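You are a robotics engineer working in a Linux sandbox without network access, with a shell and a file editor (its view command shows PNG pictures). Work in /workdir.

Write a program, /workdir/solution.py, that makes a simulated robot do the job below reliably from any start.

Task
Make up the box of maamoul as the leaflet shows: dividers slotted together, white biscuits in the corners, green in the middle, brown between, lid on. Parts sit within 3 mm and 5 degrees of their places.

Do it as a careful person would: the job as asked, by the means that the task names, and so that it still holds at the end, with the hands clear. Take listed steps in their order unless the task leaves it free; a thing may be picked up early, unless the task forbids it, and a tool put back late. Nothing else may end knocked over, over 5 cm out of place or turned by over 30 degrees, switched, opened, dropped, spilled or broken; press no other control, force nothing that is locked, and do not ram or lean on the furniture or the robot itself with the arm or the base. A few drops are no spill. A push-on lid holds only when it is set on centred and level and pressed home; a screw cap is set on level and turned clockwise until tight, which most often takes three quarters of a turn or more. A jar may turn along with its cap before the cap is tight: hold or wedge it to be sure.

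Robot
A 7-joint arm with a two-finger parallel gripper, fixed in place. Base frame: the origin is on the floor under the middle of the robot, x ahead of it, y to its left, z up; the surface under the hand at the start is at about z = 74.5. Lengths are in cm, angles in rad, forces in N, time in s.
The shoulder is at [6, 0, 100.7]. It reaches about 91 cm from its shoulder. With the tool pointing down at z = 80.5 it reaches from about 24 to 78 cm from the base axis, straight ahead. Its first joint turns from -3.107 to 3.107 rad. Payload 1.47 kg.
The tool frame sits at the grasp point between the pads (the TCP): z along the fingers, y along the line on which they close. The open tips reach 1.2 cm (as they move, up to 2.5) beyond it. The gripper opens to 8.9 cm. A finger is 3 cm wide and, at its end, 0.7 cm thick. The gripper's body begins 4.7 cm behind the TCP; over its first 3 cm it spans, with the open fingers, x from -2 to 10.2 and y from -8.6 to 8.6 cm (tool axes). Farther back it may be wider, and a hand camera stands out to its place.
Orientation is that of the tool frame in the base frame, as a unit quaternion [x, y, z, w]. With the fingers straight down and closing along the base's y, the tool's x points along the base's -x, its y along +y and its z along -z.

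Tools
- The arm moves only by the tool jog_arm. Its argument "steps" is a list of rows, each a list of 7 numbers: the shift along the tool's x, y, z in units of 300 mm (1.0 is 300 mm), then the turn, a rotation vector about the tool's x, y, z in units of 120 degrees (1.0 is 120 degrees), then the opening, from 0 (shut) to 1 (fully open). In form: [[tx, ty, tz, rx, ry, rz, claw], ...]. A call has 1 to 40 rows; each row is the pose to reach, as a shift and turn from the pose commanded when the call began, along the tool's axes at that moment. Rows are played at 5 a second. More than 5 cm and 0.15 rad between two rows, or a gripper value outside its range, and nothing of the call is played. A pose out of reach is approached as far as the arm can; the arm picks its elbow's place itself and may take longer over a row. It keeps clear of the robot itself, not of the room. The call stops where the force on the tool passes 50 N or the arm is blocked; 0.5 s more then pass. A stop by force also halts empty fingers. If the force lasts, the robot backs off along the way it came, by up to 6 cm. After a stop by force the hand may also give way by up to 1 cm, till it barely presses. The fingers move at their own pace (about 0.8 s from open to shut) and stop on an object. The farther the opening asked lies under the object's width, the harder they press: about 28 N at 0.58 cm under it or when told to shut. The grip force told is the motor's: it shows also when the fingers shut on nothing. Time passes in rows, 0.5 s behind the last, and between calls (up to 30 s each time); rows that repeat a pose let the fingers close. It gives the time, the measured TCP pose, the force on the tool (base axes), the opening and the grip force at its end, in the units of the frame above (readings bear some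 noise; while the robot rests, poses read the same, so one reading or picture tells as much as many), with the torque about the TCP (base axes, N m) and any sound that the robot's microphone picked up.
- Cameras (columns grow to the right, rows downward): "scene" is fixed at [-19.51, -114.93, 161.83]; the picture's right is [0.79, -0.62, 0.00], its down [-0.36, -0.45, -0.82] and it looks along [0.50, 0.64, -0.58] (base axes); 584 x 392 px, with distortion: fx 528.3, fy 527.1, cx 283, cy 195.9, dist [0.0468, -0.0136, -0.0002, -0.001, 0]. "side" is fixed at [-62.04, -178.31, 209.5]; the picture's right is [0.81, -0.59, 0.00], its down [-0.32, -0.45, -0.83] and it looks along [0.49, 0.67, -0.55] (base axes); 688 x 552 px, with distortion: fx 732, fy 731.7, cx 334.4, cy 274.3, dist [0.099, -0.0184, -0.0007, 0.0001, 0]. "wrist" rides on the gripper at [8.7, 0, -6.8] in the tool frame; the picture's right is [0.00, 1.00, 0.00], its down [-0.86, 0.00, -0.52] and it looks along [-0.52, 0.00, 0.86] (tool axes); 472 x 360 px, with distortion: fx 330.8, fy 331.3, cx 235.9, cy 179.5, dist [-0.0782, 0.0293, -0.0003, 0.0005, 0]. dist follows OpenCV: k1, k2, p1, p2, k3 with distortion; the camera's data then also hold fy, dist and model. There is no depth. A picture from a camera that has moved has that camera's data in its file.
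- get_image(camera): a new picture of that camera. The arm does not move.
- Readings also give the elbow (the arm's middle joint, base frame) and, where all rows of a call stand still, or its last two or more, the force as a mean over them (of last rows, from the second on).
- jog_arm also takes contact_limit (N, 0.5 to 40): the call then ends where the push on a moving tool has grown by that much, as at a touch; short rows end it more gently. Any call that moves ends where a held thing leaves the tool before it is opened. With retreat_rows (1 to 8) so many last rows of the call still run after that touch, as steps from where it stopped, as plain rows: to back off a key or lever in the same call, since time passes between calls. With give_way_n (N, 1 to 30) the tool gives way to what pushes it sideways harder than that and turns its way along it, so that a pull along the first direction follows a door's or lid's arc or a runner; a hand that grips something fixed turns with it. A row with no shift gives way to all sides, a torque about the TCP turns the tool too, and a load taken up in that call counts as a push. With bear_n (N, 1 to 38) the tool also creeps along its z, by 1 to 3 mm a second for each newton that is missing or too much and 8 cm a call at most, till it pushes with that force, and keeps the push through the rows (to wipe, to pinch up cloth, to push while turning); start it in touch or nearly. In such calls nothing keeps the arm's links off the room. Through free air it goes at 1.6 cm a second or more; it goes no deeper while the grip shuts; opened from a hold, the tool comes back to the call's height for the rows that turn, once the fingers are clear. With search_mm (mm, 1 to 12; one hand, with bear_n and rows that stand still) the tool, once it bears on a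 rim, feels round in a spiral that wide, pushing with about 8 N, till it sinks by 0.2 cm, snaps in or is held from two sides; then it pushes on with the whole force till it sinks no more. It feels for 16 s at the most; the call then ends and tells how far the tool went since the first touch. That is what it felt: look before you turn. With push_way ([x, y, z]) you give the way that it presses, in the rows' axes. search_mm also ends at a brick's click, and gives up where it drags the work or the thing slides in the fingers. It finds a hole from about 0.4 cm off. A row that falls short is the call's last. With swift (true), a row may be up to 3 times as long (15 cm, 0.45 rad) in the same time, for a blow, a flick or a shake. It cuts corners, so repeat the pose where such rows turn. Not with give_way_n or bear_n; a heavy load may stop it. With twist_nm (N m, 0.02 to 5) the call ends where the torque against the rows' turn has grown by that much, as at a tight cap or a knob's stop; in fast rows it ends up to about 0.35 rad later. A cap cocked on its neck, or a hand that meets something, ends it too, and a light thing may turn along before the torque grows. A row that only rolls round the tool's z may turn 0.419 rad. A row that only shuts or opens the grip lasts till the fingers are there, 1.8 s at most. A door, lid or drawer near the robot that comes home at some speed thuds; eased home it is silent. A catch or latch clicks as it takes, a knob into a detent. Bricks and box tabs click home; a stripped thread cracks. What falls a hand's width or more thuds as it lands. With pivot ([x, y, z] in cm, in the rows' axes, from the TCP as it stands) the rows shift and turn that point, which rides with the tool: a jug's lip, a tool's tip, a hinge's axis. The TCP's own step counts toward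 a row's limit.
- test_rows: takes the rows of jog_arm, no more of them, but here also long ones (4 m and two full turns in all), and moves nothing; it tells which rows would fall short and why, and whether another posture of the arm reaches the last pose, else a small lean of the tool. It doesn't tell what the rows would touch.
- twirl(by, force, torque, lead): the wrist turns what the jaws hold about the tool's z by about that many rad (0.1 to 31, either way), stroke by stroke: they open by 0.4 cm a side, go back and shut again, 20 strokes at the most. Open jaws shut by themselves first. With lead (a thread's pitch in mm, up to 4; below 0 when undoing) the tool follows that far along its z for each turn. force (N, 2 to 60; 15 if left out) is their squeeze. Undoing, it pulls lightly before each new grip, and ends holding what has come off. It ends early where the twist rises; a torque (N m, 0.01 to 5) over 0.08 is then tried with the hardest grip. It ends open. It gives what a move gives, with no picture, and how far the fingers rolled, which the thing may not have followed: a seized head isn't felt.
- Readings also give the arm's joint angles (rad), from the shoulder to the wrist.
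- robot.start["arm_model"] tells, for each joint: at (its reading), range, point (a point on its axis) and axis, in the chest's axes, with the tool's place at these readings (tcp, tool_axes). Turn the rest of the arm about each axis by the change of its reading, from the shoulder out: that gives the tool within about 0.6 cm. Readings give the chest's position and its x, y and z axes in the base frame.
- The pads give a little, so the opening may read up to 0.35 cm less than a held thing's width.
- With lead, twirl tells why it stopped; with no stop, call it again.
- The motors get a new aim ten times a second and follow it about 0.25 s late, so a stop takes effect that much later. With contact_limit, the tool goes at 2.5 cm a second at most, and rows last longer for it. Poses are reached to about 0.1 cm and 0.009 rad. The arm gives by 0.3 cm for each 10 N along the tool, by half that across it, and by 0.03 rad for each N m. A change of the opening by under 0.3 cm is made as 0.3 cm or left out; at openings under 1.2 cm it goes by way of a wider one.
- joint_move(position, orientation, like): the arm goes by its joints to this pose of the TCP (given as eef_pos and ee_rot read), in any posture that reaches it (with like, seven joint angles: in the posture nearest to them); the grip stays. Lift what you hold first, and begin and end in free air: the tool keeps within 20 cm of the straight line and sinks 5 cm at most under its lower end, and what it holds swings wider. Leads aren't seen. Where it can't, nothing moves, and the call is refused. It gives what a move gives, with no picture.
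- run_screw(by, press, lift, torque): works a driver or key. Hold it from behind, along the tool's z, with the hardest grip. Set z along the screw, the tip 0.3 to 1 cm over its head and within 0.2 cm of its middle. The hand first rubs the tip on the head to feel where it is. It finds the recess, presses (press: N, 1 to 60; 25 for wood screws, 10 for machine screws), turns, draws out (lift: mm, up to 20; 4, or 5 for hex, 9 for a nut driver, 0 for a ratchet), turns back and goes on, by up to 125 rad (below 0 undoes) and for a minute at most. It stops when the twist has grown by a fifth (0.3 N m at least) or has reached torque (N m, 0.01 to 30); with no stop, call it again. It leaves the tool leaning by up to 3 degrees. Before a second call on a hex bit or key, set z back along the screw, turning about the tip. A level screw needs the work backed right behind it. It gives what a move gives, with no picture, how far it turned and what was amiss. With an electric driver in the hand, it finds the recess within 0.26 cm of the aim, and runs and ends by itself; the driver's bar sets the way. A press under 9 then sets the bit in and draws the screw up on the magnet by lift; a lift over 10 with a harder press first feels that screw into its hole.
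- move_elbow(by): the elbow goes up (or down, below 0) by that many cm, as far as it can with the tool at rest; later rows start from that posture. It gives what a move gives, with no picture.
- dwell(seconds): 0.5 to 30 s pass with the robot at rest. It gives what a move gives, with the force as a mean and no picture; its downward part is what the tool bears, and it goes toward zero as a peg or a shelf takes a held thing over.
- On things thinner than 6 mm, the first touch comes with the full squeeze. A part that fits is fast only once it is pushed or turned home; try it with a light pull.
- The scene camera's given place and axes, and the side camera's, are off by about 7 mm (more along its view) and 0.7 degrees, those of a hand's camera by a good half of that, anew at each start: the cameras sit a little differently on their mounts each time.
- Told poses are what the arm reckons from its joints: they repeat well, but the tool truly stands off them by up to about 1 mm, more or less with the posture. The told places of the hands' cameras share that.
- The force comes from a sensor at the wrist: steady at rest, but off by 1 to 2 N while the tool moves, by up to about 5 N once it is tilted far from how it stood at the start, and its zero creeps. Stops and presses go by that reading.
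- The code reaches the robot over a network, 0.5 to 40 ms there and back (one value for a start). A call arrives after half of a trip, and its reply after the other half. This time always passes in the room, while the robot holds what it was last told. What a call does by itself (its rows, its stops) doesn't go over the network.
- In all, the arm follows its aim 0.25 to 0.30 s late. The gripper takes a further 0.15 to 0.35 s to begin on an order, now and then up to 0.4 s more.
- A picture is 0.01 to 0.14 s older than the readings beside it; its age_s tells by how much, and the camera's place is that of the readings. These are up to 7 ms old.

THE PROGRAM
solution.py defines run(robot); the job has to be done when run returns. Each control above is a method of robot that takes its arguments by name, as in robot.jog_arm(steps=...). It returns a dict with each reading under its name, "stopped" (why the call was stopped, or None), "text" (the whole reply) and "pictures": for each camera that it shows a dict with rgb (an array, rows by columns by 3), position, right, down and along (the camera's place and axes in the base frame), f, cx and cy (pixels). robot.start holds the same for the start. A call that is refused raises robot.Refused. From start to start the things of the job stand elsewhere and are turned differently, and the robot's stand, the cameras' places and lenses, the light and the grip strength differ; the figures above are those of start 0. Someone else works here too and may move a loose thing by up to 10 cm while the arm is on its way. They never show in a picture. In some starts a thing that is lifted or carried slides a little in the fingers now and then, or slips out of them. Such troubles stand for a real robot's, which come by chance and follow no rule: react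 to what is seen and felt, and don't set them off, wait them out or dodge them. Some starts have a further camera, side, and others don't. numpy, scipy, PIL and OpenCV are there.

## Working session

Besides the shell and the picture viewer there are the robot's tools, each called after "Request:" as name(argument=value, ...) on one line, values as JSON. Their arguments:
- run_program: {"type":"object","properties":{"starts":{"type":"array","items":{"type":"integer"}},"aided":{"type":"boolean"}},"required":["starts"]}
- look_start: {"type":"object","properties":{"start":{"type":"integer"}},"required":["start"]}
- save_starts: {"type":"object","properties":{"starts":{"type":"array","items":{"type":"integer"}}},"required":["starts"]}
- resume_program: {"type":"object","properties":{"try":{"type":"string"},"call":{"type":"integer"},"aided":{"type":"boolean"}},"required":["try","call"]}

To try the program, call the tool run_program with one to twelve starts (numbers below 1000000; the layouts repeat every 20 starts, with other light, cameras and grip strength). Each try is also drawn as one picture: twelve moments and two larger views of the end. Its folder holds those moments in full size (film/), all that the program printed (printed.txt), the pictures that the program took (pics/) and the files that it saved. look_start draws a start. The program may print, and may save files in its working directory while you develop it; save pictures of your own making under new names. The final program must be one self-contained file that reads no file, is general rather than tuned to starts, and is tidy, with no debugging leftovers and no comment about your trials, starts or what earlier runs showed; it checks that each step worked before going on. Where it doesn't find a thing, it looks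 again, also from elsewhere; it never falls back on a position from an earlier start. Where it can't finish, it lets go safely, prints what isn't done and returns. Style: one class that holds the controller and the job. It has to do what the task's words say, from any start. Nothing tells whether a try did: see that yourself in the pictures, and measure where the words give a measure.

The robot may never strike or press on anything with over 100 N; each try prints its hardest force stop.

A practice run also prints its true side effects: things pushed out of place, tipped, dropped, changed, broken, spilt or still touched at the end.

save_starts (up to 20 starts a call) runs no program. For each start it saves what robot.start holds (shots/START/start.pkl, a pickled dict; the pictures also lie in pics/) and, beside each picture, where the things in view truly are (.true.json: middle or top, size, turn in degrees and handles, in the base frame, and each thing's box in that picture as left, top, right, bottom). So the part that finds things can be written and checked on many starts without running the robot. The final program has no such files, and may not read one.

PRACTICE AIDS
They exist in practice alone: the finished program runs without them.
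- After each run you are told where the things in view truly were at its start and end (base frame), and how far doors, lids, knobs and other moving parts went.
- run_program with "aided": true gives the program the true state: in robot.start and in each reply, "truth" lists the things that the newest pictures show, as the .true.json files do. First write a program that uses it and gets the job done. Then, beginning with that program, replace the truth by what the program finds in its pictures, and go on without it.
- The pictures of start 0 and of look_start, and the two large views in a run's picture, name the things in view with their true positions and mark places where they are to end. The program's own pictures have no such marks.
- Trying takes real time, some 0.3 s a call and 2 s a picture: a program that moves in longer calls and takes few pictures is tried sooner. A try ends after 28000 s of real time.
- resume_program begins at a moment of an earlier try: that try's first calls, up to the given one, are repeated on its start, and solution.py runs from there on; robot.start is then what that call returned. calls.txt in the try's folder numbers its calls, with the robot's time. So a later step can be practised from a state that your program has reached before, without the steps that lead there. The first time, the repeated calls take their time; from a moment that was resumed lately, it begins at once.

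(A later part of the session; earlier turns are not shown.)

```bash
cd /workdir && ls -la . keep dev src && wc -l src/*.py keep/solution_019.py && cat build.sh
```

```text
.:
total 112
drwxr-xr-x 10 agent agent  4096 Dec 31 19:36 .
drwxr-xr-x 22 root  root   4096 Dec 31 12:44 ..
-rwxr-xr-x  1 agent agent   265 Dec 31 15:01 build.sh
drwxr-xr-x  2 agent agent  4096 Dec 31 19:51 dev
drwxr-xr-x  3 agent agent  4096 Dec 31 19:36 keep
drwxr-xr-x  2 agent agent  4096 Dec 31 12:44 pics
drwxr-xr-x 57 agent agent  4096 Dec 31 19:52 runs
drwxr-xr-x 42 agent agent  4096 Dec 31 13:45 shots
-rw-r--r--  1 agent agent 60256 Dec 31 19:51 solution.py
drwxr-xr-x  2 agent agent  4096 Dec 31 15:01 src
drwxr-xr-x  3 agent agent  4096 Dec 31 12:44 start0
drwxr-xr-x  2 agent agent  4096 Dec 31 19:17 v

dev:
total 424
drwxr-xr-x  2 agent agent   4096 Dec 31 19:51 .
drwxr-xr-x 10 agent agent   4096 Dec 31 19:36 ..
-rw-r--r--  1 agent agent   4073 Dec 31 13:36 base.py
-rw-r--r--  1 agent agent    812 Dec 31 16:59 bs.py
-rw-r--r--  1 agent agent   1249 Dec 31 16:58 bset.py
-rw-r--r--  1 agent agent  54698 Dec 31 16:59 bset_11.1.pkl
-rw-r--r--  1 agent agent  28507 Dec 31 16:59 bset_12.7.pkl
-rw-r--r--  1 agent agent 141814 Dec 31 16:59 bset_13.1.pkl
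-rw-r--r--  1 agent agent  76767 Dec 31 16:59 bset_13.10.pkl
-rw-r--r--  1 agent agent    957 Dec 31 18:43 bx.py
-rw-r--r--  1 agent agent   1138 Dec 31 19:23 cast.py
-rw-r--r--  1 agent agent    655 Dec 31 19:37 chk.py
-rw-r--r--  1 agent agent   1088 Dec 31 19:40 drop.py
-rw-r--r--  1 agent agent   1671 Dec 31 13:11 e1.py
-rw-r--r--  1 agent agent   1351 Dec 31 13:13 e2.py
-rw-r--r--  1 agent agent   3090 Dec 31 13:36 e3.py
-rw-r--r--  1 agent agent   1855 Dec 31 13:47 e4.py
-rw-r--r--  1 agent agent   1864 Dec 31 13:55 e5.py
-rw-r--r--  1 agent agent    473 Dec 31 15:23 ed.py
-rw-r--r--  1 agent agent   1334 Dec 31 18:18 ev.py
-rw-r--r--  1 agent agent   1354 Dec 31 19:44 fl.py
-rw-r--r--  1 agent agent   5657 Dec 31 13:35 geo.py
-rw-r--r--  1 agent agent   3288 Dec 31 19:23 rp.py
-rw-r--r--  1 agent agent    628 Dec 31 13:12 sheet.py
-rw-r--r--  1 agent agent    829 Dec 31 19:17 sq.py
-rwxr-xr-x  1 agent agent    330 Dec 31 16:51 t.sh
-rw-r--r--  1 agent agent   1128 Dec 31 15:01 tail.py
-rw-r--r--  1 agent agent    637 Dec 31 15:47 tr.py
-rw-r--r--  1 agent agent   1326 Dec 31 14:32 vt.py
-rw-r--r--  1 agent agent   2082 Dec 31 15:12 x1.py
-rw-r--r--  1 agent agent   2835 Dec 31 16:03 x2.py
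-rw-r--r--  1 agent agent   1446 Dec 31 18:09 x3.py
-rw-r--r--  1 agent agent   2039 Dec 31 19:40 x4.py
-rw-r--r--  1 agent agent   1418 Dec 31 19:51 x5.py

keep:
total 64
drwxr-xr-x  3 agent agent  4096 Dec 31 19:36 .
drwxr-xr-x 10 agent agent  4096 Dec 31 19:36 ..
-rw-r--r--  1 agent agent 50902 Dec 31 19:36 solution_019.py
drwxr-xr-x  2 agent agent  4096 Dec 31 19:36 src_019

src:
total 68
drwxr-xr-x  2 agent agent  4096 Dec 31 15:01 .
drwxr-xr-x 10 agent agent  4096 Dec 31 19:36 ..
-rw-r--r--  1 agent agent 35364 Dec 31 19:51 job.py
-rw-r--r--  1 agent agent 22346 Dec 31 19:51 vision.py
   693 src/job.py
   477 src/vision.py
  1064 keep/solution_019.py
  2234 total
#!/bin/bash
# build.sh [final]
cd /workdir
if [ "$1" = final ]; then cat src/vision.py src/job.py | grep -v '#D$' > solution.py
else cat src/vision.py src/job.py dev/tail.py $1 > solution.py; fi
python3 -c "import solution" && wc -l solution.py; rm -rf __pycache__
```

```bash
cd /workdir && sed -n 1,520p src/job.py
```

```text
# ---------------------------------------------------------------- the hand
# The hand's frame is the tool's turned over: x toward the camera, z up the fingers.

OVER = np.diag([1.0, -1.0, -1.0, 1.0])
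EYE = np.array([[0, -0.8559, -0.5171, 8.655], [-1, 0, 0, 0], [0, 0.5171, -0.8559, 6.85], [0, 0, 0, 1]])
SHOULDER = np.array([6.0, 0.0, 100.7])
FULL_OPENING, FINGER_WIDTH, FINGER_TINT = 8.9, 3.0, (0.1, -0.125)
MOST_STRETCH, MOST_TWIST = 63.8, 2.55
WORK_WIDTH = 20.0
ATTEMPTS, MISHAPS = 16, 7


def tip_reach(opening):
    return np.interp(opening, [2, 3.9, 4.5, 6, FULL_OPENING], [2.42, 2.32, 2.24, 2.0, 1.2])


def lowest_point(hand, opening):
    """The height of the fingertips' lower corner."""
    return apply(hand, [(s * FINGER_WIDTH / 2, 0, -tip_reach(opening)) for s in (1, -1)])[:, 2].min()


def finger_blocks(opening):
    inner, tip = opening / 2, tip_reach(opening) + 0.2
    return [block for s in (1, -1) for block in (
        ((-1.75, s * (inner - 0.15), -tip), (1.75, s * (inner + 0.95), 6)),
        ((-1.75, s * inner, 2 - tip), (1.75, s * (inner + 2.2), 6)))]


def colour_balance(view, hand, opening):
    """The gains that take a camera's colour cast away, judged by the grey fingers."""
    points = [(x, s * (opening / 2 + 0.15), z) for s in (1, -1)
              for x in np.linspace(-0.5, 1, 7) for z in np.linspace(-0.5, 1, 7)]
    tint = np.median(tint_of(colours(view, project(view, apply(hand, points)))), axis=0)
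    red, blue = np.exp(0.8 * (FINGER_TINT - tint))
    return np.float32([red, 1, blue])


def bearing(pose):
    return np.arctan2(pose[1, 3], pose[0, 3] - SHOULDER[0])


def twist(hand):
    """How far the wrist is turned from having the camera away from the robot."""
    return wrap(yaw_of(hand) - bearing(hand))


def stretch(hand):
    """The distance from the shoulder to the wrist that this pose takes."""
    flange = apply(hand, 24.7 * UP) - SHOULDER
    return norm(flange - 7.6 * unit(np.cross(np.cross(UP, flange), hand[:3, 2])))


def facing(place, turn=0.0):
    """The level pose at this place whose x points away from the robot, plus a turn."""
    return step(*place[:3, 3], rz=bearing(place) + turn)


def least_twisted(pose, hand_on_thing=np.eye(4)):
    """A thing's pose or its half turn, whichever is easier on the wrist that holds it."""
    return min(pose, pose @ step(rz=np.pi), key=lambda p: abs(twist(p @ hand_on_thing)))


def leaned(tips, opening):
    """The hand with its fingertips at a pose, leaning no more than reach demands."""
    hands = [tips @ step(ry=-lean) @ step(z=tip_reach(opening)) for lean in np.arange(0, 0.56, 0.05)]
    return min(hands, key=lambda hand: max(stretch(raised(hand, 7)), MOST_STRETCH))


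def viewpoint(place, distance, lean):
    """A hand within reach whose camera, on the place's x side, looks at the place."""
    hand = place @ step(ry=-lean) @ step(*-apply(EYE, distance * UP))
    while stretch(hand) > MOST_STRETCH:
        hand[:3, 3] -= facing(hand)[:3, 0]
    return hand


def path(start, end, stride):
    """Poses on the straight way between two hands, turning the way the wrist can."""
    def parts(hand):
        heading = bearing(hand) + twist(hand)
        return np.r_[hand[:3, 3], heading, turn_of(step(rz=-heading) @ hand)]

    a, b = parts(start), parts(end)
    count = int(max(norm((b - a)[:3]) / stride, norm((b - a)[3:]) / 0.13)) + 1
    return [step(*p[:3], rz=p[3]) @ step(0, 0, 0, *p[4:]) for p in np.linspace(a, b, count + 1)[1:]]


class MaamoulPacker:
    """The arm's controller and the job.

    A step that fails raises RuntimeError, and a search that finds nothing LookupError.
    """

    def __init__(self, robot):
        self.robot = robot
        self.troubles = RuntimeError, robot.Refused
        self.state = robot.start
        view = make_view(robot.start["pictures"]["wrist"])
        self.hand = view.camera @ inv(EYE)
        self.balance = colour_balance(view, self.hand, robot.start["opening"])
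        self.reading_bias = self.hand[:3, 3] - robot.start["eef_pos"]
        self.aim, self.opening = self.hand, FULL_OPENING
        self.mount = np.eye(4)
        self.table = TABLE_HEIGHT
        self.box = None
        self.homes = {}
        self.packed = []
        self.held = None
        self.mishaps, self.blocked = 0, []

    # ------------------------------------------------------------ moving

    def note(self, reply, aim):
        """Takes in a reply; rows count from the commanded pose, so that is kept track of."""
        self.state = reply
        hand = step(*reply["eef_pos"] + self.reading_bias)
        hand[:3, :3] = Rotation.from_quat(reply["ee_rot"]).as_matrix()
        self.hand = hand @ OVER
        lag = inv(self.hand) @ aim
        self.aim = self.hand @ step(*np.clip(lag[:3, 3], -0.08, 0.08),
                                    *np.clip(turn_of(lag), -0.007, 0.007))

    def jog(self, poses, openings=None, **options):
        """Plays poses as rows; tells whether they were played without the touch asked for."""
        rows = []
        for pose, opening in zip(poses, openings or [self.opening] * len(poses)):
            change = OVER @ inv(self.aim) @ pose @ OVER
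            rows.append(np.r_[change[:3, 3] / 30, turn_of(change) / np.radians(120),
                              opening / FULL_OPENING].tolist())
        self.note(self.robot.jog_arm(steps=rows, **options), poses[-1])
        stop = None if openings else self.state["stopped"]
        if stop and "left the tool" in stop:
            self.held = None
            raise RuntimeError(stop)
        if stop and "contact_limit" not in options:
            raise RuntimeError(stop)
        return not stop

    def go(self, *hands, stride=2.6):
        """Moves through free air by way of these poses."""
        poses = [pose for a, b in zip((self.aim,) + hands, hands) for pose in path(a, b, stride) + [b]]
        for i in range(0, len(poses), 22):
            self.jog(poses[i:i + 22])

    def travel(self, hand, height=11.0):
        """Goes to a pose, crossing no lower than this height over the table."""
        ends = [raised(end, max(0, self.table + height - end[2, 3])) for end in (self.aim, hand)]
        self.go(*ends, hand)

    def rise(self, height):
        """Goes straight up, if the hand is under this height over the table."""
        if self.aim[2, 3] < self.table + height - 0.5:
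            self.go(raised(self.aim, self.table + height - self.aim[2, 3]), stride=2)

    def feel(self, hand, force, stride=0.3):
        """Moves slowly to a pose unless it meets this force; tells whether it got there."""
        poses = path(self.aim, hand, stride)
        return all(self.jog(poses[i:i + 40], contact_limit=force) for i in range(0, len(poses), 40))

    def settle(self, hand):
        """Goes to a pose as exactly as the arm's steps allow."""
        self.go(hand)
        for _ in range(3):
            miss = inv(self.hand) @ hand
            if norm(miss[:2, 3]) + 9 * abs(yaw_of(miss)) < 0.1:
                break
            self.jog([self.aim @ step(*0.6 * miss[:3, 3], *0.6 * turn_of(miss))])

    def grip(self, *openings):
        self.opening = openings[-1]
        self.jog([self.aim] * len(openings), openings)

    def rest(self):
        """Brings the hand up and back, with the elbow upright and the camera outward."""
        self.rise(20)
        heading = bearing(self.hand)
        hand = step(*SHOULDER, rz=heading) @ step(x=36, z=9)
        reply = self.robot.joint_move(
            position=(hand[:3, 3] - self.reading_bias).tolist(),
            orientation=Rotation.from_matrix((hand @ OVER)[:3, :3]).as_quat().tolist(),
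            like=[float(heading), -0.4, 0.0, 2.05, 0.0, 1.48, 0.0])
        self.note(reply, hand)

    # ----------------------------------------------------------- looking

    def look(self):
        view = make_view(self.robot.get_image(camera="wrist")["pictures"]["wrist"])
        self.hand = view.camera @ inv(EYE)
        view.camera = view.camera @ self.mount
        view.rgb *= self.balance
        view.screens = [(self.hand, finger_blocks(self.state["opening"]))]
        return view

    def look_from(self, hand, height=11.0):
        if abs(apply(inv(facing(self.hand)), self.state["elbow"])[1]) > 12 and not self.held:
            trace("elbow", self.state["joint angles"])  #D
            self.rest()
        self.travel(hand, height)
        return self.look()

    def off_row(self, point):
        """How far a point lies from the row of work that runs from the biscuits to the lid."""
        a, b = (self.homes[shape.name][:2, 3] for shape in (BROWN, LID))
        share = np.clip((point[:2] - a) @ (b - a) / norm(b - a) ** 2, 0, 1)
        return norm(point[:2] - a - share * (b - a))

    def standing(self, view, shape):
        """The things of this shape, not yet packed, that a picture shows near the work."""
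        height = self.table + shape.stands + (0 if shape is BOX else TRAY_FLOOR)
        eye, along = view.camera[:3, 3], view.camera[:3, 2]
        distance = (height - eye[2]) / along[2]
        taken = [self.box @ seat for other, seat in self.packed if other.round == shape.round]
        return [pose for pose in sightings(view, shape, eye + distance * along, 24 + distance)
                if self.off_row(pose[:3, 3]) < WORK_WIDTH
                and (shape is BOX or all(apart(pose, place) > 1.5 for place in taken))]

    def views_for(self, shape):
        """Pictures of where the shape belongs, then of all round the work."""
        if not self.held:
            self.rise(10)
            self.opening = FULL_OPENING
        yield self.look_from(viewpoint(facing(self.homes[shape.name]), 34, 0.4))
        for name in dict.fromkeys(s.name for s in (shape, BOX, LONG, SHORT)):
            for turn in (0, -1.2, -2.3, 1.2, 2.3):
                trace("SEARCHING", shape.name, name, turn)  #D
                yield self.look_from(viewpoint(facing(self.homes[name], turn) @ step(x=-7), 36, 0.1))

    def find(self, shape):
        """Looks for things of this shape that are not packed yet; gives them and the picture."""
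        for view in self.views_for(shape):
            found = self.standing(view, shape)
            if found:
                trace("found", shape.name, [(brief(p), round(agreement(view, shape, p), 2)) for p in found])  #D
                return found, view
        raise LookupError(f"no {shape.name} is to be seen")

    def confirm(self, view, shape, pose, play):
        """The pose of a thing seen before, from a closer picture that has to show it."""
        pose, _ = fit([view], shape, pose, play, (9, 6, 4, 3) if shape.round else (6, 4, 2, 2))
        trace("confirm", shape.name, brief(pose), round(agreement(view, shape, pose), 2))  #D
        if agreement(view, shape, pose) < shape.enough:
            raise RuntimeError(f"the {shape.name} is not where it was")
        return pose

    def see_box(self, view):
        """Follows the box in a picture; tells whether it shows."""
        shape = with_parts(BOX, self.packed)
        if self.held:
            view = screened(view, self.hand @ self.held.pose, self.held.shape)
        level = step(*self.box[:2, 3], self.table + BOX_HEIGHT, rz=yaw_of(self.box))
        pose, _ = fit([view], shape, level, (0.5, 0.5, 0.03, 0, 0, 0.05))
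        trace("box", brief(pose), round(agreement(view, shape, pose), 2))  #D
        if not shows(view, shape, pose):
            found = sightings(view, with_parts(BOX, self.packed[:4]), level[:3, 3], 50)
            if not found:
                return False
            pose = min(found[0], found[0] @ step(rz=np.pi), key=lambda p: abs(yaw_of(inv(level) @ p)))
            trace("BOX MOVED", brief(pose))  #D
        self.box = self.homes[BOX.name] = pose
        return True

    def look_at_box(self):
        for view in self.views_for(BOX):
            if self.see_box(view):
                return view
        raise LookupError("the box is not to be seen")

    def look_over(self, hand_at_box, height=11.0):
        """A picture from a pose that is given in the box's axes, following the box if it has moved."""
        for _ in range(3):
            box, view = self.box, self.look_from(self.box @ hand_at_box, height)
            if self.held:
                self.see_held(view)
            if not self.see_box(view):
                self.look_at_box()
            if apart(box @ step(x=8), self.box @ step(x=8)) < 0.6:
                return view
        raise RuntimeError("the box does not stay in place")

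    def survey(self):
        """Finds the row of work; then the box exactly, and how the camera sits on the hand."""
        self.mount = np.eye(4)
        self.rest()
        scene = make_view(self.robot.get_image(camera="scene")["pictures"]["scene"])

        def likeliest(shape):
            return guesses(scene, shape, np.array([50, 0, self.table + shape.stands]), 170, 12, 0.4)

        lid = likeliest(LID)[0]
        box = max(likeliest(BOX), key=lambda p: 18 < apart(p, lid) < 60)
        lid, box = step(*lid[:2, 3], self.table), step(*box[:2, 3], self.table)
        row = unit(box[:3, 3] - lid[:3, 3])
        self.homes = {shape.name: step(*offset * row) @ place for shape, place, offset in (
            (LID, lid, 0), (SHORT, lid, 14), (BOX, box, 0), (LONG, box, 20), (BROWN, box, 29))}
        box = self.find(BOX)[0][0]
        back = least_twisted(box @ step(rz=np.pi / 2))
        views = [self.look_from(viewpoint(back @ step(rz=turn) @ step(x=1.5), distance, lean))
                 for turn, distance, lean in ((0, 25, 0.55), (-2.0, 30, 0), (-1.6, 18, 0),
                                              (0, 21, -0.15), (1.6, 18, 0), (2.0, 30, 0))]
        self.box, self.mount = fit(views, BOX, back @ step(rz=-np.pi / 2), (2, 2, 2, 0, 0, 0.1),
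                                   (14, 10, 7, 5, 3, 2, 2), (1, 1, 1, 0.02, 0.02, 0.02))
        for view in views:
            view.camera = view.camera @ self.mount
        trace("calibrated", brief(self.box), self.mount[:3, 3], np.degrees(turn_of(self.mount)), [round(agreement(v, BOX, self.box), 2) for v in views])  #D
        if np.mean([agreement(view, BOX, self.box) for view in views]) < BOX.enough:
            raise RuntimeError("the pictures of the box do not agree")
        self.table = self.box[2, 3] - BOX_HEIGHT
        supply = step(*np.mean([pose[:3, 3] for pose in self.find(BROWN)[0]], axis=0))
        self.homes.update({shape.name: supply for shape in BISCUITS})
        self.homes[LONG.name] = 0.55 * supply + 0.45 * self.homes[BOX.name]

    def seated(self, view, shape, seat):
        """The pose, in a seat's axes, of the part that a picture shows in it, or None."""
        play = ((1, 1, 0, 0, 0, 0) if shape.round else (0.03, 0.01, 1, 0, 0.1, 0) if shape.thin
                else (0.5, 0.5, 0.5, 0.1, 0.1, 0.1))
        if shape is not LID:
            others = with_parts(BOX, [part for part in self.packed if part[1] is not seat])
            view = screened(view, self.box, others)
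        pose = max((fit([view], shape, self.box @ seat, play, reaches)[0]
                    for reaches in ((14, 9, 5, 3, 2), (5, 4, 3, 2))),
                   key=lambda p: agreement(view, shape, p))
        trace("seated", shape.name, full(inv(self.box @ seat) @ pose), round(agreement(view, shape, pose), 2))  #D
        return inv(self.box @ seat) @ pose if shows(view, shape, pose) else None

    def inspect(self, shape, seat, turn):
        """Takes a close look at a seat, from a side that the turn varies."""
        place = self.box @ seat
        if shape is LID:
            return self.seated(self.look_from(viewpoint(facing(place, turn), 30, 0.3)), shape, seat)
        if shape.round:
            hand = viewpoint(facing(place, turn) @ step(x=-3), 20, 0.3)
        else:
            hand = viewpoint(least_twisted(place @ step(rz=np.pi / 2 + turn / 2)), 24, 0)
        return self.seated(self.look_over(inv(self.box) @ hand), shape, seat)

    # ----------------------------------------------------------- holding

    def hindrance(self, hand, opening):
        """What speaks against a grasp: the box in the fingers' way, and earlier touches there."""
        edges = apply(inv(hand) @ self.box, with_parts(BOX, self.packed).points)
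        edges = abs(edges[edges[:, 2] > -tip_reach(opening) - 0.2, :2])
        room = norm(np.maximum(edges - (FINGER_WIDTH / 2, opening / 2 + 0.8), 0), axis=1)
        touches = sum(apart(hand, other) < 2 and abs(wrap(yaw_of(inv(other) @ hand), np.pi)) < 0.5
                      for other in self.blocked)
        return 2 * (1 - room.min(initial=1)) + touches

    def is_gripping(self):
        return self.state["finger_force"] > 0.5 and self.state["opening"] > 0.15

    def take_hold(self, shape, pose):
        """Notes how the thing that stood at this pose lies in the fingers, which have centred it."""
        if not self.is_gripping():
            raise RuntimeError(f"the fingers missed the {shape.name}")
        self.held = SimpleNamespace(shape=shape, pose=inv(self.hand) @ pose, source=pose)
        self.held.pose[1, 3] = 0

    def see_held(self, view):
        """Follows the held thing, which may have slid in the fingers."""
        shape, expected = self.held.shape, self.hand @ self.held.pose
        play = ((0.5, 0.1, 0.03, 0, 0, 0) if shape.round else (1, 0.1, 0, 0, 0, 0.01) if shape.thin
                else (0.5, 0.5, 0.5, 0.1, 0.1, 0.1))
        pose, _ = fit([view], shape, expected, play, (12, 8, 5, 3, 2))
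        trace("held", shape.name, full(inv(expected) @ pose), round(agreement(view, shape, pose), 2), self.state["opening"], self.state["finger_force"])  #D
        if agreement(view, shape, pose) > 0.4:
            if not shape.round or apart(pose, expected) > 0.3:
                self.held.pose = inv(self.hand) @ pose
        elif not self.is_gripping():
            raise RuntimeError(f"the {shape.name} has slipped")

    def holding_at(self, pose):
        """The hand that brings the held thing to a pose."""
        return pose @ inv(self.held.pose)

    def let_go(self):
        self.grip(self.state["opening"] + (0.35 if self.held.shape.round else 1.0))
        self.held = None
        self.go(raised(self.aim, 5), stride=1.5)

    def put_back(self):
        """Frees the hand: what it still holds is set down where it came from."""
        if self.held and self.is_gripping():
            hand = self.holding_at(self.held.source)
            self.travel(raised(hand, 2.5))
            self.feel(raised(hand, -0.1), 1.5, stride=0.08)
            self.let_go()
        self.held = None

    # ---------------------------------------------------------- dividers

    def pinch_fallen(self, shape):
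        """Takes a divider that has fallen flat by its long edges; tells whether there is one."""
        self.rise(10)
        self.opening = FULL_OPENING
        place = (self.homes[shape.name] + raised(self.box, -BOX_HEIGHT)) / 2
        views = [self.look_from(viewpoint(facing(place, turn), 34, 0.3)) for turn in (-0.7, 0.7)]
        face = lying(views, shape.face, place[:3, 3])
        if face is None:
            return False
        self.opening = DIVIDER_HEIGHT + 0.8
        hand = min((least_twisted(face) @ step(x=x, z=tip_reach(self.opening) - 0.7) for x in range(-4, 5)),
                   key=lambda h: self.hindrance(h, self.opening) + 0.05 * apart(h, face))
        grasp = inv(face) @ hand
        views.append(self.look_from(hand @ step(z=6)))
        face, _ = fit(views, shape.face, face, (0.5, 0.5, 0.5, 0.1, 0.1, 0.1))
        trace("FALLEN", full(face), full(grasp), [round(agreement(v, shape.face, face), 2) for v in views])  #D
        if not self.feel(face @ grasp, 3, stride=0.2) and (inv(face @ grasp) @ self.hand)[2, 3] > 0.7:
            self.blocked.append(self.hand)
            raise RuntimeError("the fingers met something by the fallen divider")
        self.grip(0.0)
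        trace("PINCHED", full(inv(face @ grasp) @ self.hand), self.state["opening"], self.state["force"])  #D
        self.take_hold(shape, face)
        self.go(self.aim @ step(z=1.2), stride=0.6)
        return True

    def stand_up(self):
        """Stands the pinched divider on edge across a corner of the box, and gives its pose.

        The rim keeps it flat while the hand rolls over, until the fingers snap onto its faces.
        """
        rests = [self.box @ step(*np.multiply((i, j), BOX_INNER), rz=np.arctan2(i, -j))
                 @ step(y=6, z=DIVIDER_THICKNESS) for i in (1, -1) for j in (1, -1)]
        rest = max((r for r in rests if abs(twist(self.holding_at(r))) < 2), key=lambda r: norm(r[:2, 3]))
        hand = self.holding_at(rest)
        self.travel(raised(hand, 1.5))
        self.feel(raised(hand, -0.7), 5, stride=0.2)
        edge = rest @ step(y=-DIVIDER_HEIGHT / 2)
        trace("RESTING", full(inv(hand) @ self.hand), self.state["opening"], self.state["force"])  #D
        for roll in np.arange(0.1, 1.0, 0.1):
            self.jog([self.holding_at(edge @ step(z=-0.2, rx=-roll) @ step(y=DIVIDER_HEIGHT / 2 * np.cos(roll)))], [0.0])
            trace("ROLL", round(roll, 1), self.state["opening"], self.state["force"], self.state["wrist_torque"], (self.state["stopped"] or "")[:50], self.state["elbow"])  #D
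            if self.state["opening"] < 2 * DIVIDER_THICKNESS:
                break
        self.go(raised(self.aim, 2), raised(hand, 2), stride=1)
        if not self.is_gripping() or self.state["opening"] > 2 * DIVIDER_THICKNESS:
            raise RuntimeError("the fallen divider does not turn upright")
        self.feel(raised(hand, -1.5), 6, stride=0.15)
        trace("STOOD", full(inv(hand) @ self.hand), self.state["opening"], self.state["force"])  #D
        self.let_go()
        return raised(rest, DIVIDER_HEIGHT - DIVIDER_THICKNESS)

    def take_divider(self, shape, seat):
        pose = least_twisted(self.stand_up() if self.mishaps and self.pinch_fallen(shape) else
                             min(self.find(shape)[0], key=lambda p: apart(p, self.box @ seat)))
        # Held near one end and with a lean, the divider shows the camera where that end is.
        tips = step(z=-1.6, ry=-0.22)
        tips[0, 3] = shape.end - 0.8 - (tips @ step(z=tip_reach(0)) @ EYE @ self.mount)[0, 3]
        self.opening = 1.8
        view = self.look_from(viewpoint(pose @ step(x=1), 22, 0.22))
        pose = self.confirm(view, shape, pose, (0.5, 0.5, 0.1, 0, 0, 0.05))
        self.go(raised(leaned(pose @ tips, 0), 2.8))
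        pose = self.confirm(self.look(), shape, pose, (0.03, 0.3, 0.03, 0, 0, 0.02))
        if not self.feel(leaned(pose @ tips, 0), 4):
            raise RuntimeError(f"the fingers met something by the {shape.name}")
        self.grip(0.0)
        self.take_hold(shape, pose)
        self.go(raised(self.aim, 1.2), stride=0.6)

    def level_divider(self, seat):
        """Presses the held divider on the rim beside its seat, which levels it in the fingers."""
        wall = step(*unit(seat[:2, 3]) * BOX_GROOVED, DIVIDER_HEIGHT, rz=yaw_of(seat))
        hand = self.holding_at(self.box @ wall)
        self.travel(raised(hand, 3), 0)
        self.feel(raised(hand, -1), 10, stride=0.2)
        self.held.pose = inv(self.hand) @ self.box @ wall
        trace("levelled", full(self.held.pose))  #D
        self.go(raised(self.aim, 1.5))

    def slot_in(self, seat):
        """Brings the held divider over its grooves and pushes it home."""
        shape, seat = self.held.shape, inv(self.box) @ least_twisted(self.box @ seat)
        for across, turn in ((0, 0), (0, 0), (0.08, 0), (-0.08, 0), (0, 0.008), (0, -0.008)):
            self.look_over(self.holding_at(raised(seat, BOX_DEPTH + 1.2)), 9.5)
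            home = self.holding_at(self.box @ seat @ step(y=across, rz=turn))
            self.settle(raised(home, BOX_DEPTH + 1.0))
            trace("miss", full(inv(raised(home, 5)) @ self.hand))  #D
            free = self.state["force"][2]
            if self.feel(raised(self.aim, -2.0), 10, stride=0.2) and self.state["force"][2] < free + 2:
                # Fingers on a short divider have to stay above the long one that they cross.
                lowest = home[2, 3] + (-0.6 if shape is LONG else 1.55)
                self.feel(raised(self.aim, lowest - self.aim[2, 3]), 12, stride=0.25)
                trace("short by", full(inv(home) @ self.hand), self.state["force"], self.state["wrist_torque"])  #D
                if self.hand[2, 3] < home[2, 3] + 2.2:
                    self.let_go()
                    self.press_divider(shape, seat, step())
                    return
            trace("ON THE RIM", self.state["force"], self.state["wrist_torque"])  #D
            self.go(raised(self.aim, 2.5), stride=0.6)
            self.level_divider(seat)
        raise RuntimeError("the divider does not enter its grooves")

    def press_divider(self, shape, seat, offset):
        """Pushes a divider down toward its higher end, the shut fingertips askew across its edge."""
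        share = np.clip(32 * offset[2, 0], -0.54, 0.54)
        tips = least_twisted(self.box @ seat @ step(x=share * shape.end))
        hand = tips @ step(z=tip_reach(0), rz=-np.copysign(0.6, twist(tips)))
        self.opening = 0.0
        self.travel(raised(hand, 3.5), 0)
        self.feel(raised(hand, -0.6), 8, stride=0.25)
        trace("pressed", full(inv(hand) @ self.hand))  #D

    # ---------------------------------------------------------- biscuits

    def biscuit_grasps(self, pose, tips, others):
        """The hands that reach a biscuit, each with its merit: mostly the room for the fingers."""
        neighbours = [p[:3, 3] for p in others if apart(p, pose) > 2] + [SHOULDER]
        for turn in np.arange(-2.2, 2.21, 0.1):
            place = facing(pose, turn) @ tips
            hand = leaned(place, 2 * BISCUIT_RADIUS)
            hand = raised(hand, max(0, pose[2, 3] + 0.25 - lowest_point(hand, 2 * BISCUIT_RADIUS)))
            near = abs(apply(inv(place), neighbours)[:, :2])
            room = min(norm(np.maximum(abs(near - middle) - half, 0), axis=1).min()
                       for middle, half in (((0, 2.75), (1.5, 0.35)), ((0, 3.2), (0.5, 0.6))))
            camera = apply(hand, (10, 0, 6))
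            overhang = max(0, apply(inv(self.box), camera)[1] - 12, self.off_row(camera) - WORK_WIDTH)
            yield hand, (min(room - BISCUIT_RADIUS, 0.6) - self.hindrance(hand, 4.8)
                         - 0.1 * abs(turn) - tilt_of(hand) - 0.05 * overhang
                         - max(0, stretch(raised(hand, 7)) - MOST_STRETCH))
```

```bash
cd /workdir && sed -n 520,700p src/job.py
```

```text
    def squeeze_gently(self):
        """Closes on a biscuit a hair's breadth at a time until it is just held."""
        width, touched = 2 * BISCUIT_RADIUS + 0.07, False
        while width > 3.5:
            # The fingers make no small moves, so each width is reached from a wider one.
            self.grip(width + 0.34, width)
            forces = [self.state["finger_force"]]
            if forces[0] > 0.55:
                forces += [self.robot.dwell(seconds=0.5)["finger_force"] for _ in range(2)]
                touched = True
            trace("squeeze", round(width, 3), self.state["opening"], round(np.mean(forces), 2))  #D
            if np.mean(forces) > 1.15:
                return
            width -= 0.012 if touched else 0.022

    def take_biscuit(self, shape, seat):
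        # For a corner cell the fingers are set off inward, clear of both walls.
        inward = -0.5 * np.sign(seat[1, 3]) * (seat[0, 3] != 0)
        tips = step(x=inward, z=shape.held_at)
        found, view = self.find(shape)
        others = [p for kind in BISCUITS for p in self.standing(view, kind)]
        pose, hand, merit = max(((p, hand, merit + agreement(view, shape, p)) for p in found
                                 for hand, merit in self.biscuit_grasps(p, tips, others)),
                                key=lambda choice: choice[2])
        trace("grasp", brief(pose), brief(hand), round(merit, 2), round(twist(hand), 2))  #D
        grasp = inv(pose) @ hand
        pose = self.confirm(view, shape, step(*pose[:2, 3], self.table + TRAY_FLOOR), (1, 1, 0, 0, 0, 0))
        self.opening = 4.8
        self.travel(raised(pose @ grasp, 4.5))
        if self.feel(raised(pose @ grasp, 3.2), 3):
            pose = self.confirm(self.look(), shape, pose, (1, 1, 0, 0, 0, 0))
            self.feel(pose @ grasp, 3, stride=0.2)
        if self.hand[2, 3] > (pose @ grasp)[2, 3] + 0.4:
            self.blocked.append(self.hand)
            raise RuntimeError(f"the fingers met something by the {shape.name}")
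        self.squeeze_gently()
        self.take_hold(shape, step(*pose[:3, 3], rz=yaw_of(self.hand)))

    def set_in(self, seat):
        """Lowers the held biscuit into its cell as far as the fingers fit, and lets go."""
        self.look_over(self.holding_at(raised(seat, BOX_DEPTH + 1.5)), 9)
        hand = self.holding_at(self.box @ seat)
        dividers = self.box[2, 3] - BOX_DEPTH + DIVIDER_HEIGHT
        hand = raised(hand, dividers + 0.1 - lowest_point(hand, self.opening))
        self.go(raised(hand, 3))
        if not self.feel(hand, 2.5, stride=0.2) and self.hand[2, 3] > hand[2, 3] + 0.3:
            raise RuntimeError("the way into the cell is not free")
        trace("release", full(inv(hand) @ self.hand))  #D
        self.let_go()

    def centre_biscuit(self, shape, seat, offset):
        """Slides a biscuit to the middle of its cell with the fingertips resting on its top."""
        start = self.box @ seat @ offset
        hand = raised(facing(start), shape.height + tip_reach(0))
        self.opening = 0.0
        self.travel(raised(hand, 2), 0)
        if not self.feel(raised(hand, 0.45), 1.5, stride=0.15):
            raise RuntimeError(f"the {shape.name} does not lie flat")
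        self.feel(raised(hand, -0.35), 1.0, stride=0.04)
        trace("NUDGE", full(inv(hand) @ self.hand))  #D
        end = step(*1.1 * ((self.box @ seat) - start)[:2, 3]) @ self.aim
        self.jog([self.aim] * 4 + path(self.aim, end, 0.06) + [end], bear_n=2)
        self.go(raised(self.aim, 1), stride=0.5)

    # --------------------------------------------------------------- lid

    def review(self):
        """Looks whether the biscuits are all still in their places, and sees to those in doubt."""
        view = self.look_at_box()
        offsets = [(part, self.seated(view, *part)) for part in self.packed if part[0].round]
        for part, offset in offsets:
            if offset is None or norm(offset[:3, 3]) > 0.25:
                self.pack(*part, released=True)

    def grasp_lid(self, pose):
        grasp = inv(pose) @ leaned(raised(facing(pose), 0.6), KNOB_WIDTH)
        self.opening = 4.5
        view = self.look_from(raised(pose @ grasp, 3))
        pose = self.confirm(view, LID, pose, (0.5, 0.5, 0.3, 0.002, 0.002, 0.05))
        if not self.feel(pose @ grasp, 4):
            raise RuntimeError("the fingers met something by the lid's knob")
        self.grip(0.0)
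        self.take_hold(LID, pose)

    def take_lid(self, shape, seat):
        self.review()
        self.homes[shape.name] = self.find(shape)[0][0]
        self.grasp_lid(self.homes[shape.name])

    def put_on(self, seat):
        """Sets the held lid on the box, centred and level, and presses it home."""
        place = least_twisted(self.box @ seat, inv(self.held.pose))
        self.see_held(self.look_from(self.holding_at(raised(place, 2)), 10.5))
        home = self.holding_at(place)
        self.settle(raised(home, 1.1))
        self.feel(raised(self.aim, -1.7), 10, stride=0.15)
        trace("short by", full(inv(home) @ self.hand), self.state["force"], self.state["wrist_torque"])  #D
        if abs(self.hand[2, 3] - home[2, 3]) > 0.4:
            raise RuntimeError("the lid does not go home")
        self.let_go()

    def take_lid_off(self, shape, seat, offset):
        """Takes a lid that sits badly back to where it lay, to begin again."""
        self.grasp_lid(self.box @ seat @ offset)
        self.held.source = least_twisted(self.homes[shape.name], inv(self.held.pose))
        self.put_back()

    # --------------------------------------------------------------- job

    def pack(self, shape, seat, released=False):
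        """Fetches a part and sets it in, then looks and puts it right until it sits in its place."""
        take, set_in, put_right = (
            (self.take_biscuit, self.set_in, self.centre_biscuit) if shape.round else
            (self.take_divider, self.slot_in, self.press_divider) if shape.thin else
            (self.take_lid, self.put_on, self.take_lid_off))
        self.mishaps, self.blocked = 0, []
        tolerance = 0.17 if shape.round else 0.25
        for attempt in range(ATTEMPTS):
            try:
                self.put_back()
                offset = None
                if attempt or released:
                    offset = self.inspect(shape, seat, wrap(0.6 * self.mishaps * released, 1.8))
                if offset is None and released:
                    raise RuntimeError("it does not show in its place")
                if offset is None:
                    take(shape, seat)
                    set_in(seat)
                    released = shape is not LID
                elif norm(offset[:3, 3]) < tolerance and norm(turn_of(offset)) < 0.025:
                    return
                else:
                    put_right(shape, seat, offset)
                    tolerance = min(tolerance + 0.02, 0.28)
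            except self.troubles as trouble:
                trace("TROUBLE", trouble, brief(self.hand), self.state["force"])  #D
                print(f"Trouble with a {shape.name}: {str(trouble).split(';')[0]}")
                self.mishaps += 1
                if self.mishaps == MISHAPS:
                    break
        raise RuntimeError(f"a {shape.name} could not be put in its place")

    def run(self):
        top, pitch = DIVIDER_HEIGHT - BOX_DEPTH, 2 * np.array(GROOVE)
        parts = [(LONG, step(y=s * GROOVE[1], z=top)) for s in (1, -1)]
        parts += [(SHORT, step(x=s * GROOVE[0], z=top, rz=np.pi / 2)) for s in (1, -1)]
        for shape, cells in ((WHITE, [(1, 1), (-1, 1), (1, -1), (-1, -1)]),
                             (BROWN, [(1, 0), (0, 1), (0, -1), (-1, 0)]), (GREEN, [(0, 0)])):
            # A biscuit's seat is so turned that the fingers come down over dividers, not walls.
            parts += [(shape, step(*pitch * (i, j), -BOX_DEPTH,
                                   rz=np.pi / 2 - (0.66 * i * j if j else i * np.pi / 2)))
                      for i, j in cells]
        parts.append((LID, step(z=LID_HEIGHT - LID_LIP)))
        try:
            try:
                self.survey()
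            except self.troubles:
                self.survey()
            for part in parts:
                self.pack(*part)
                self.packed.append(part)
            print("The box is made up.")
        except (LookupError, *self.troubles) as trouble:
            trace("STOPPED", traceback.format_exc())  #D
            left = [shape.name for shape, _ in parts[len(self.packed):]]
            print(f"Stopped: {trouble}. Not in place: {', '.join(left)}.")
        for finish in (self.put_back, self.rest):
            with suppress(*self.troubles):
                finish()


def run(robot):
    MaamoulPacker(robot).run()
```

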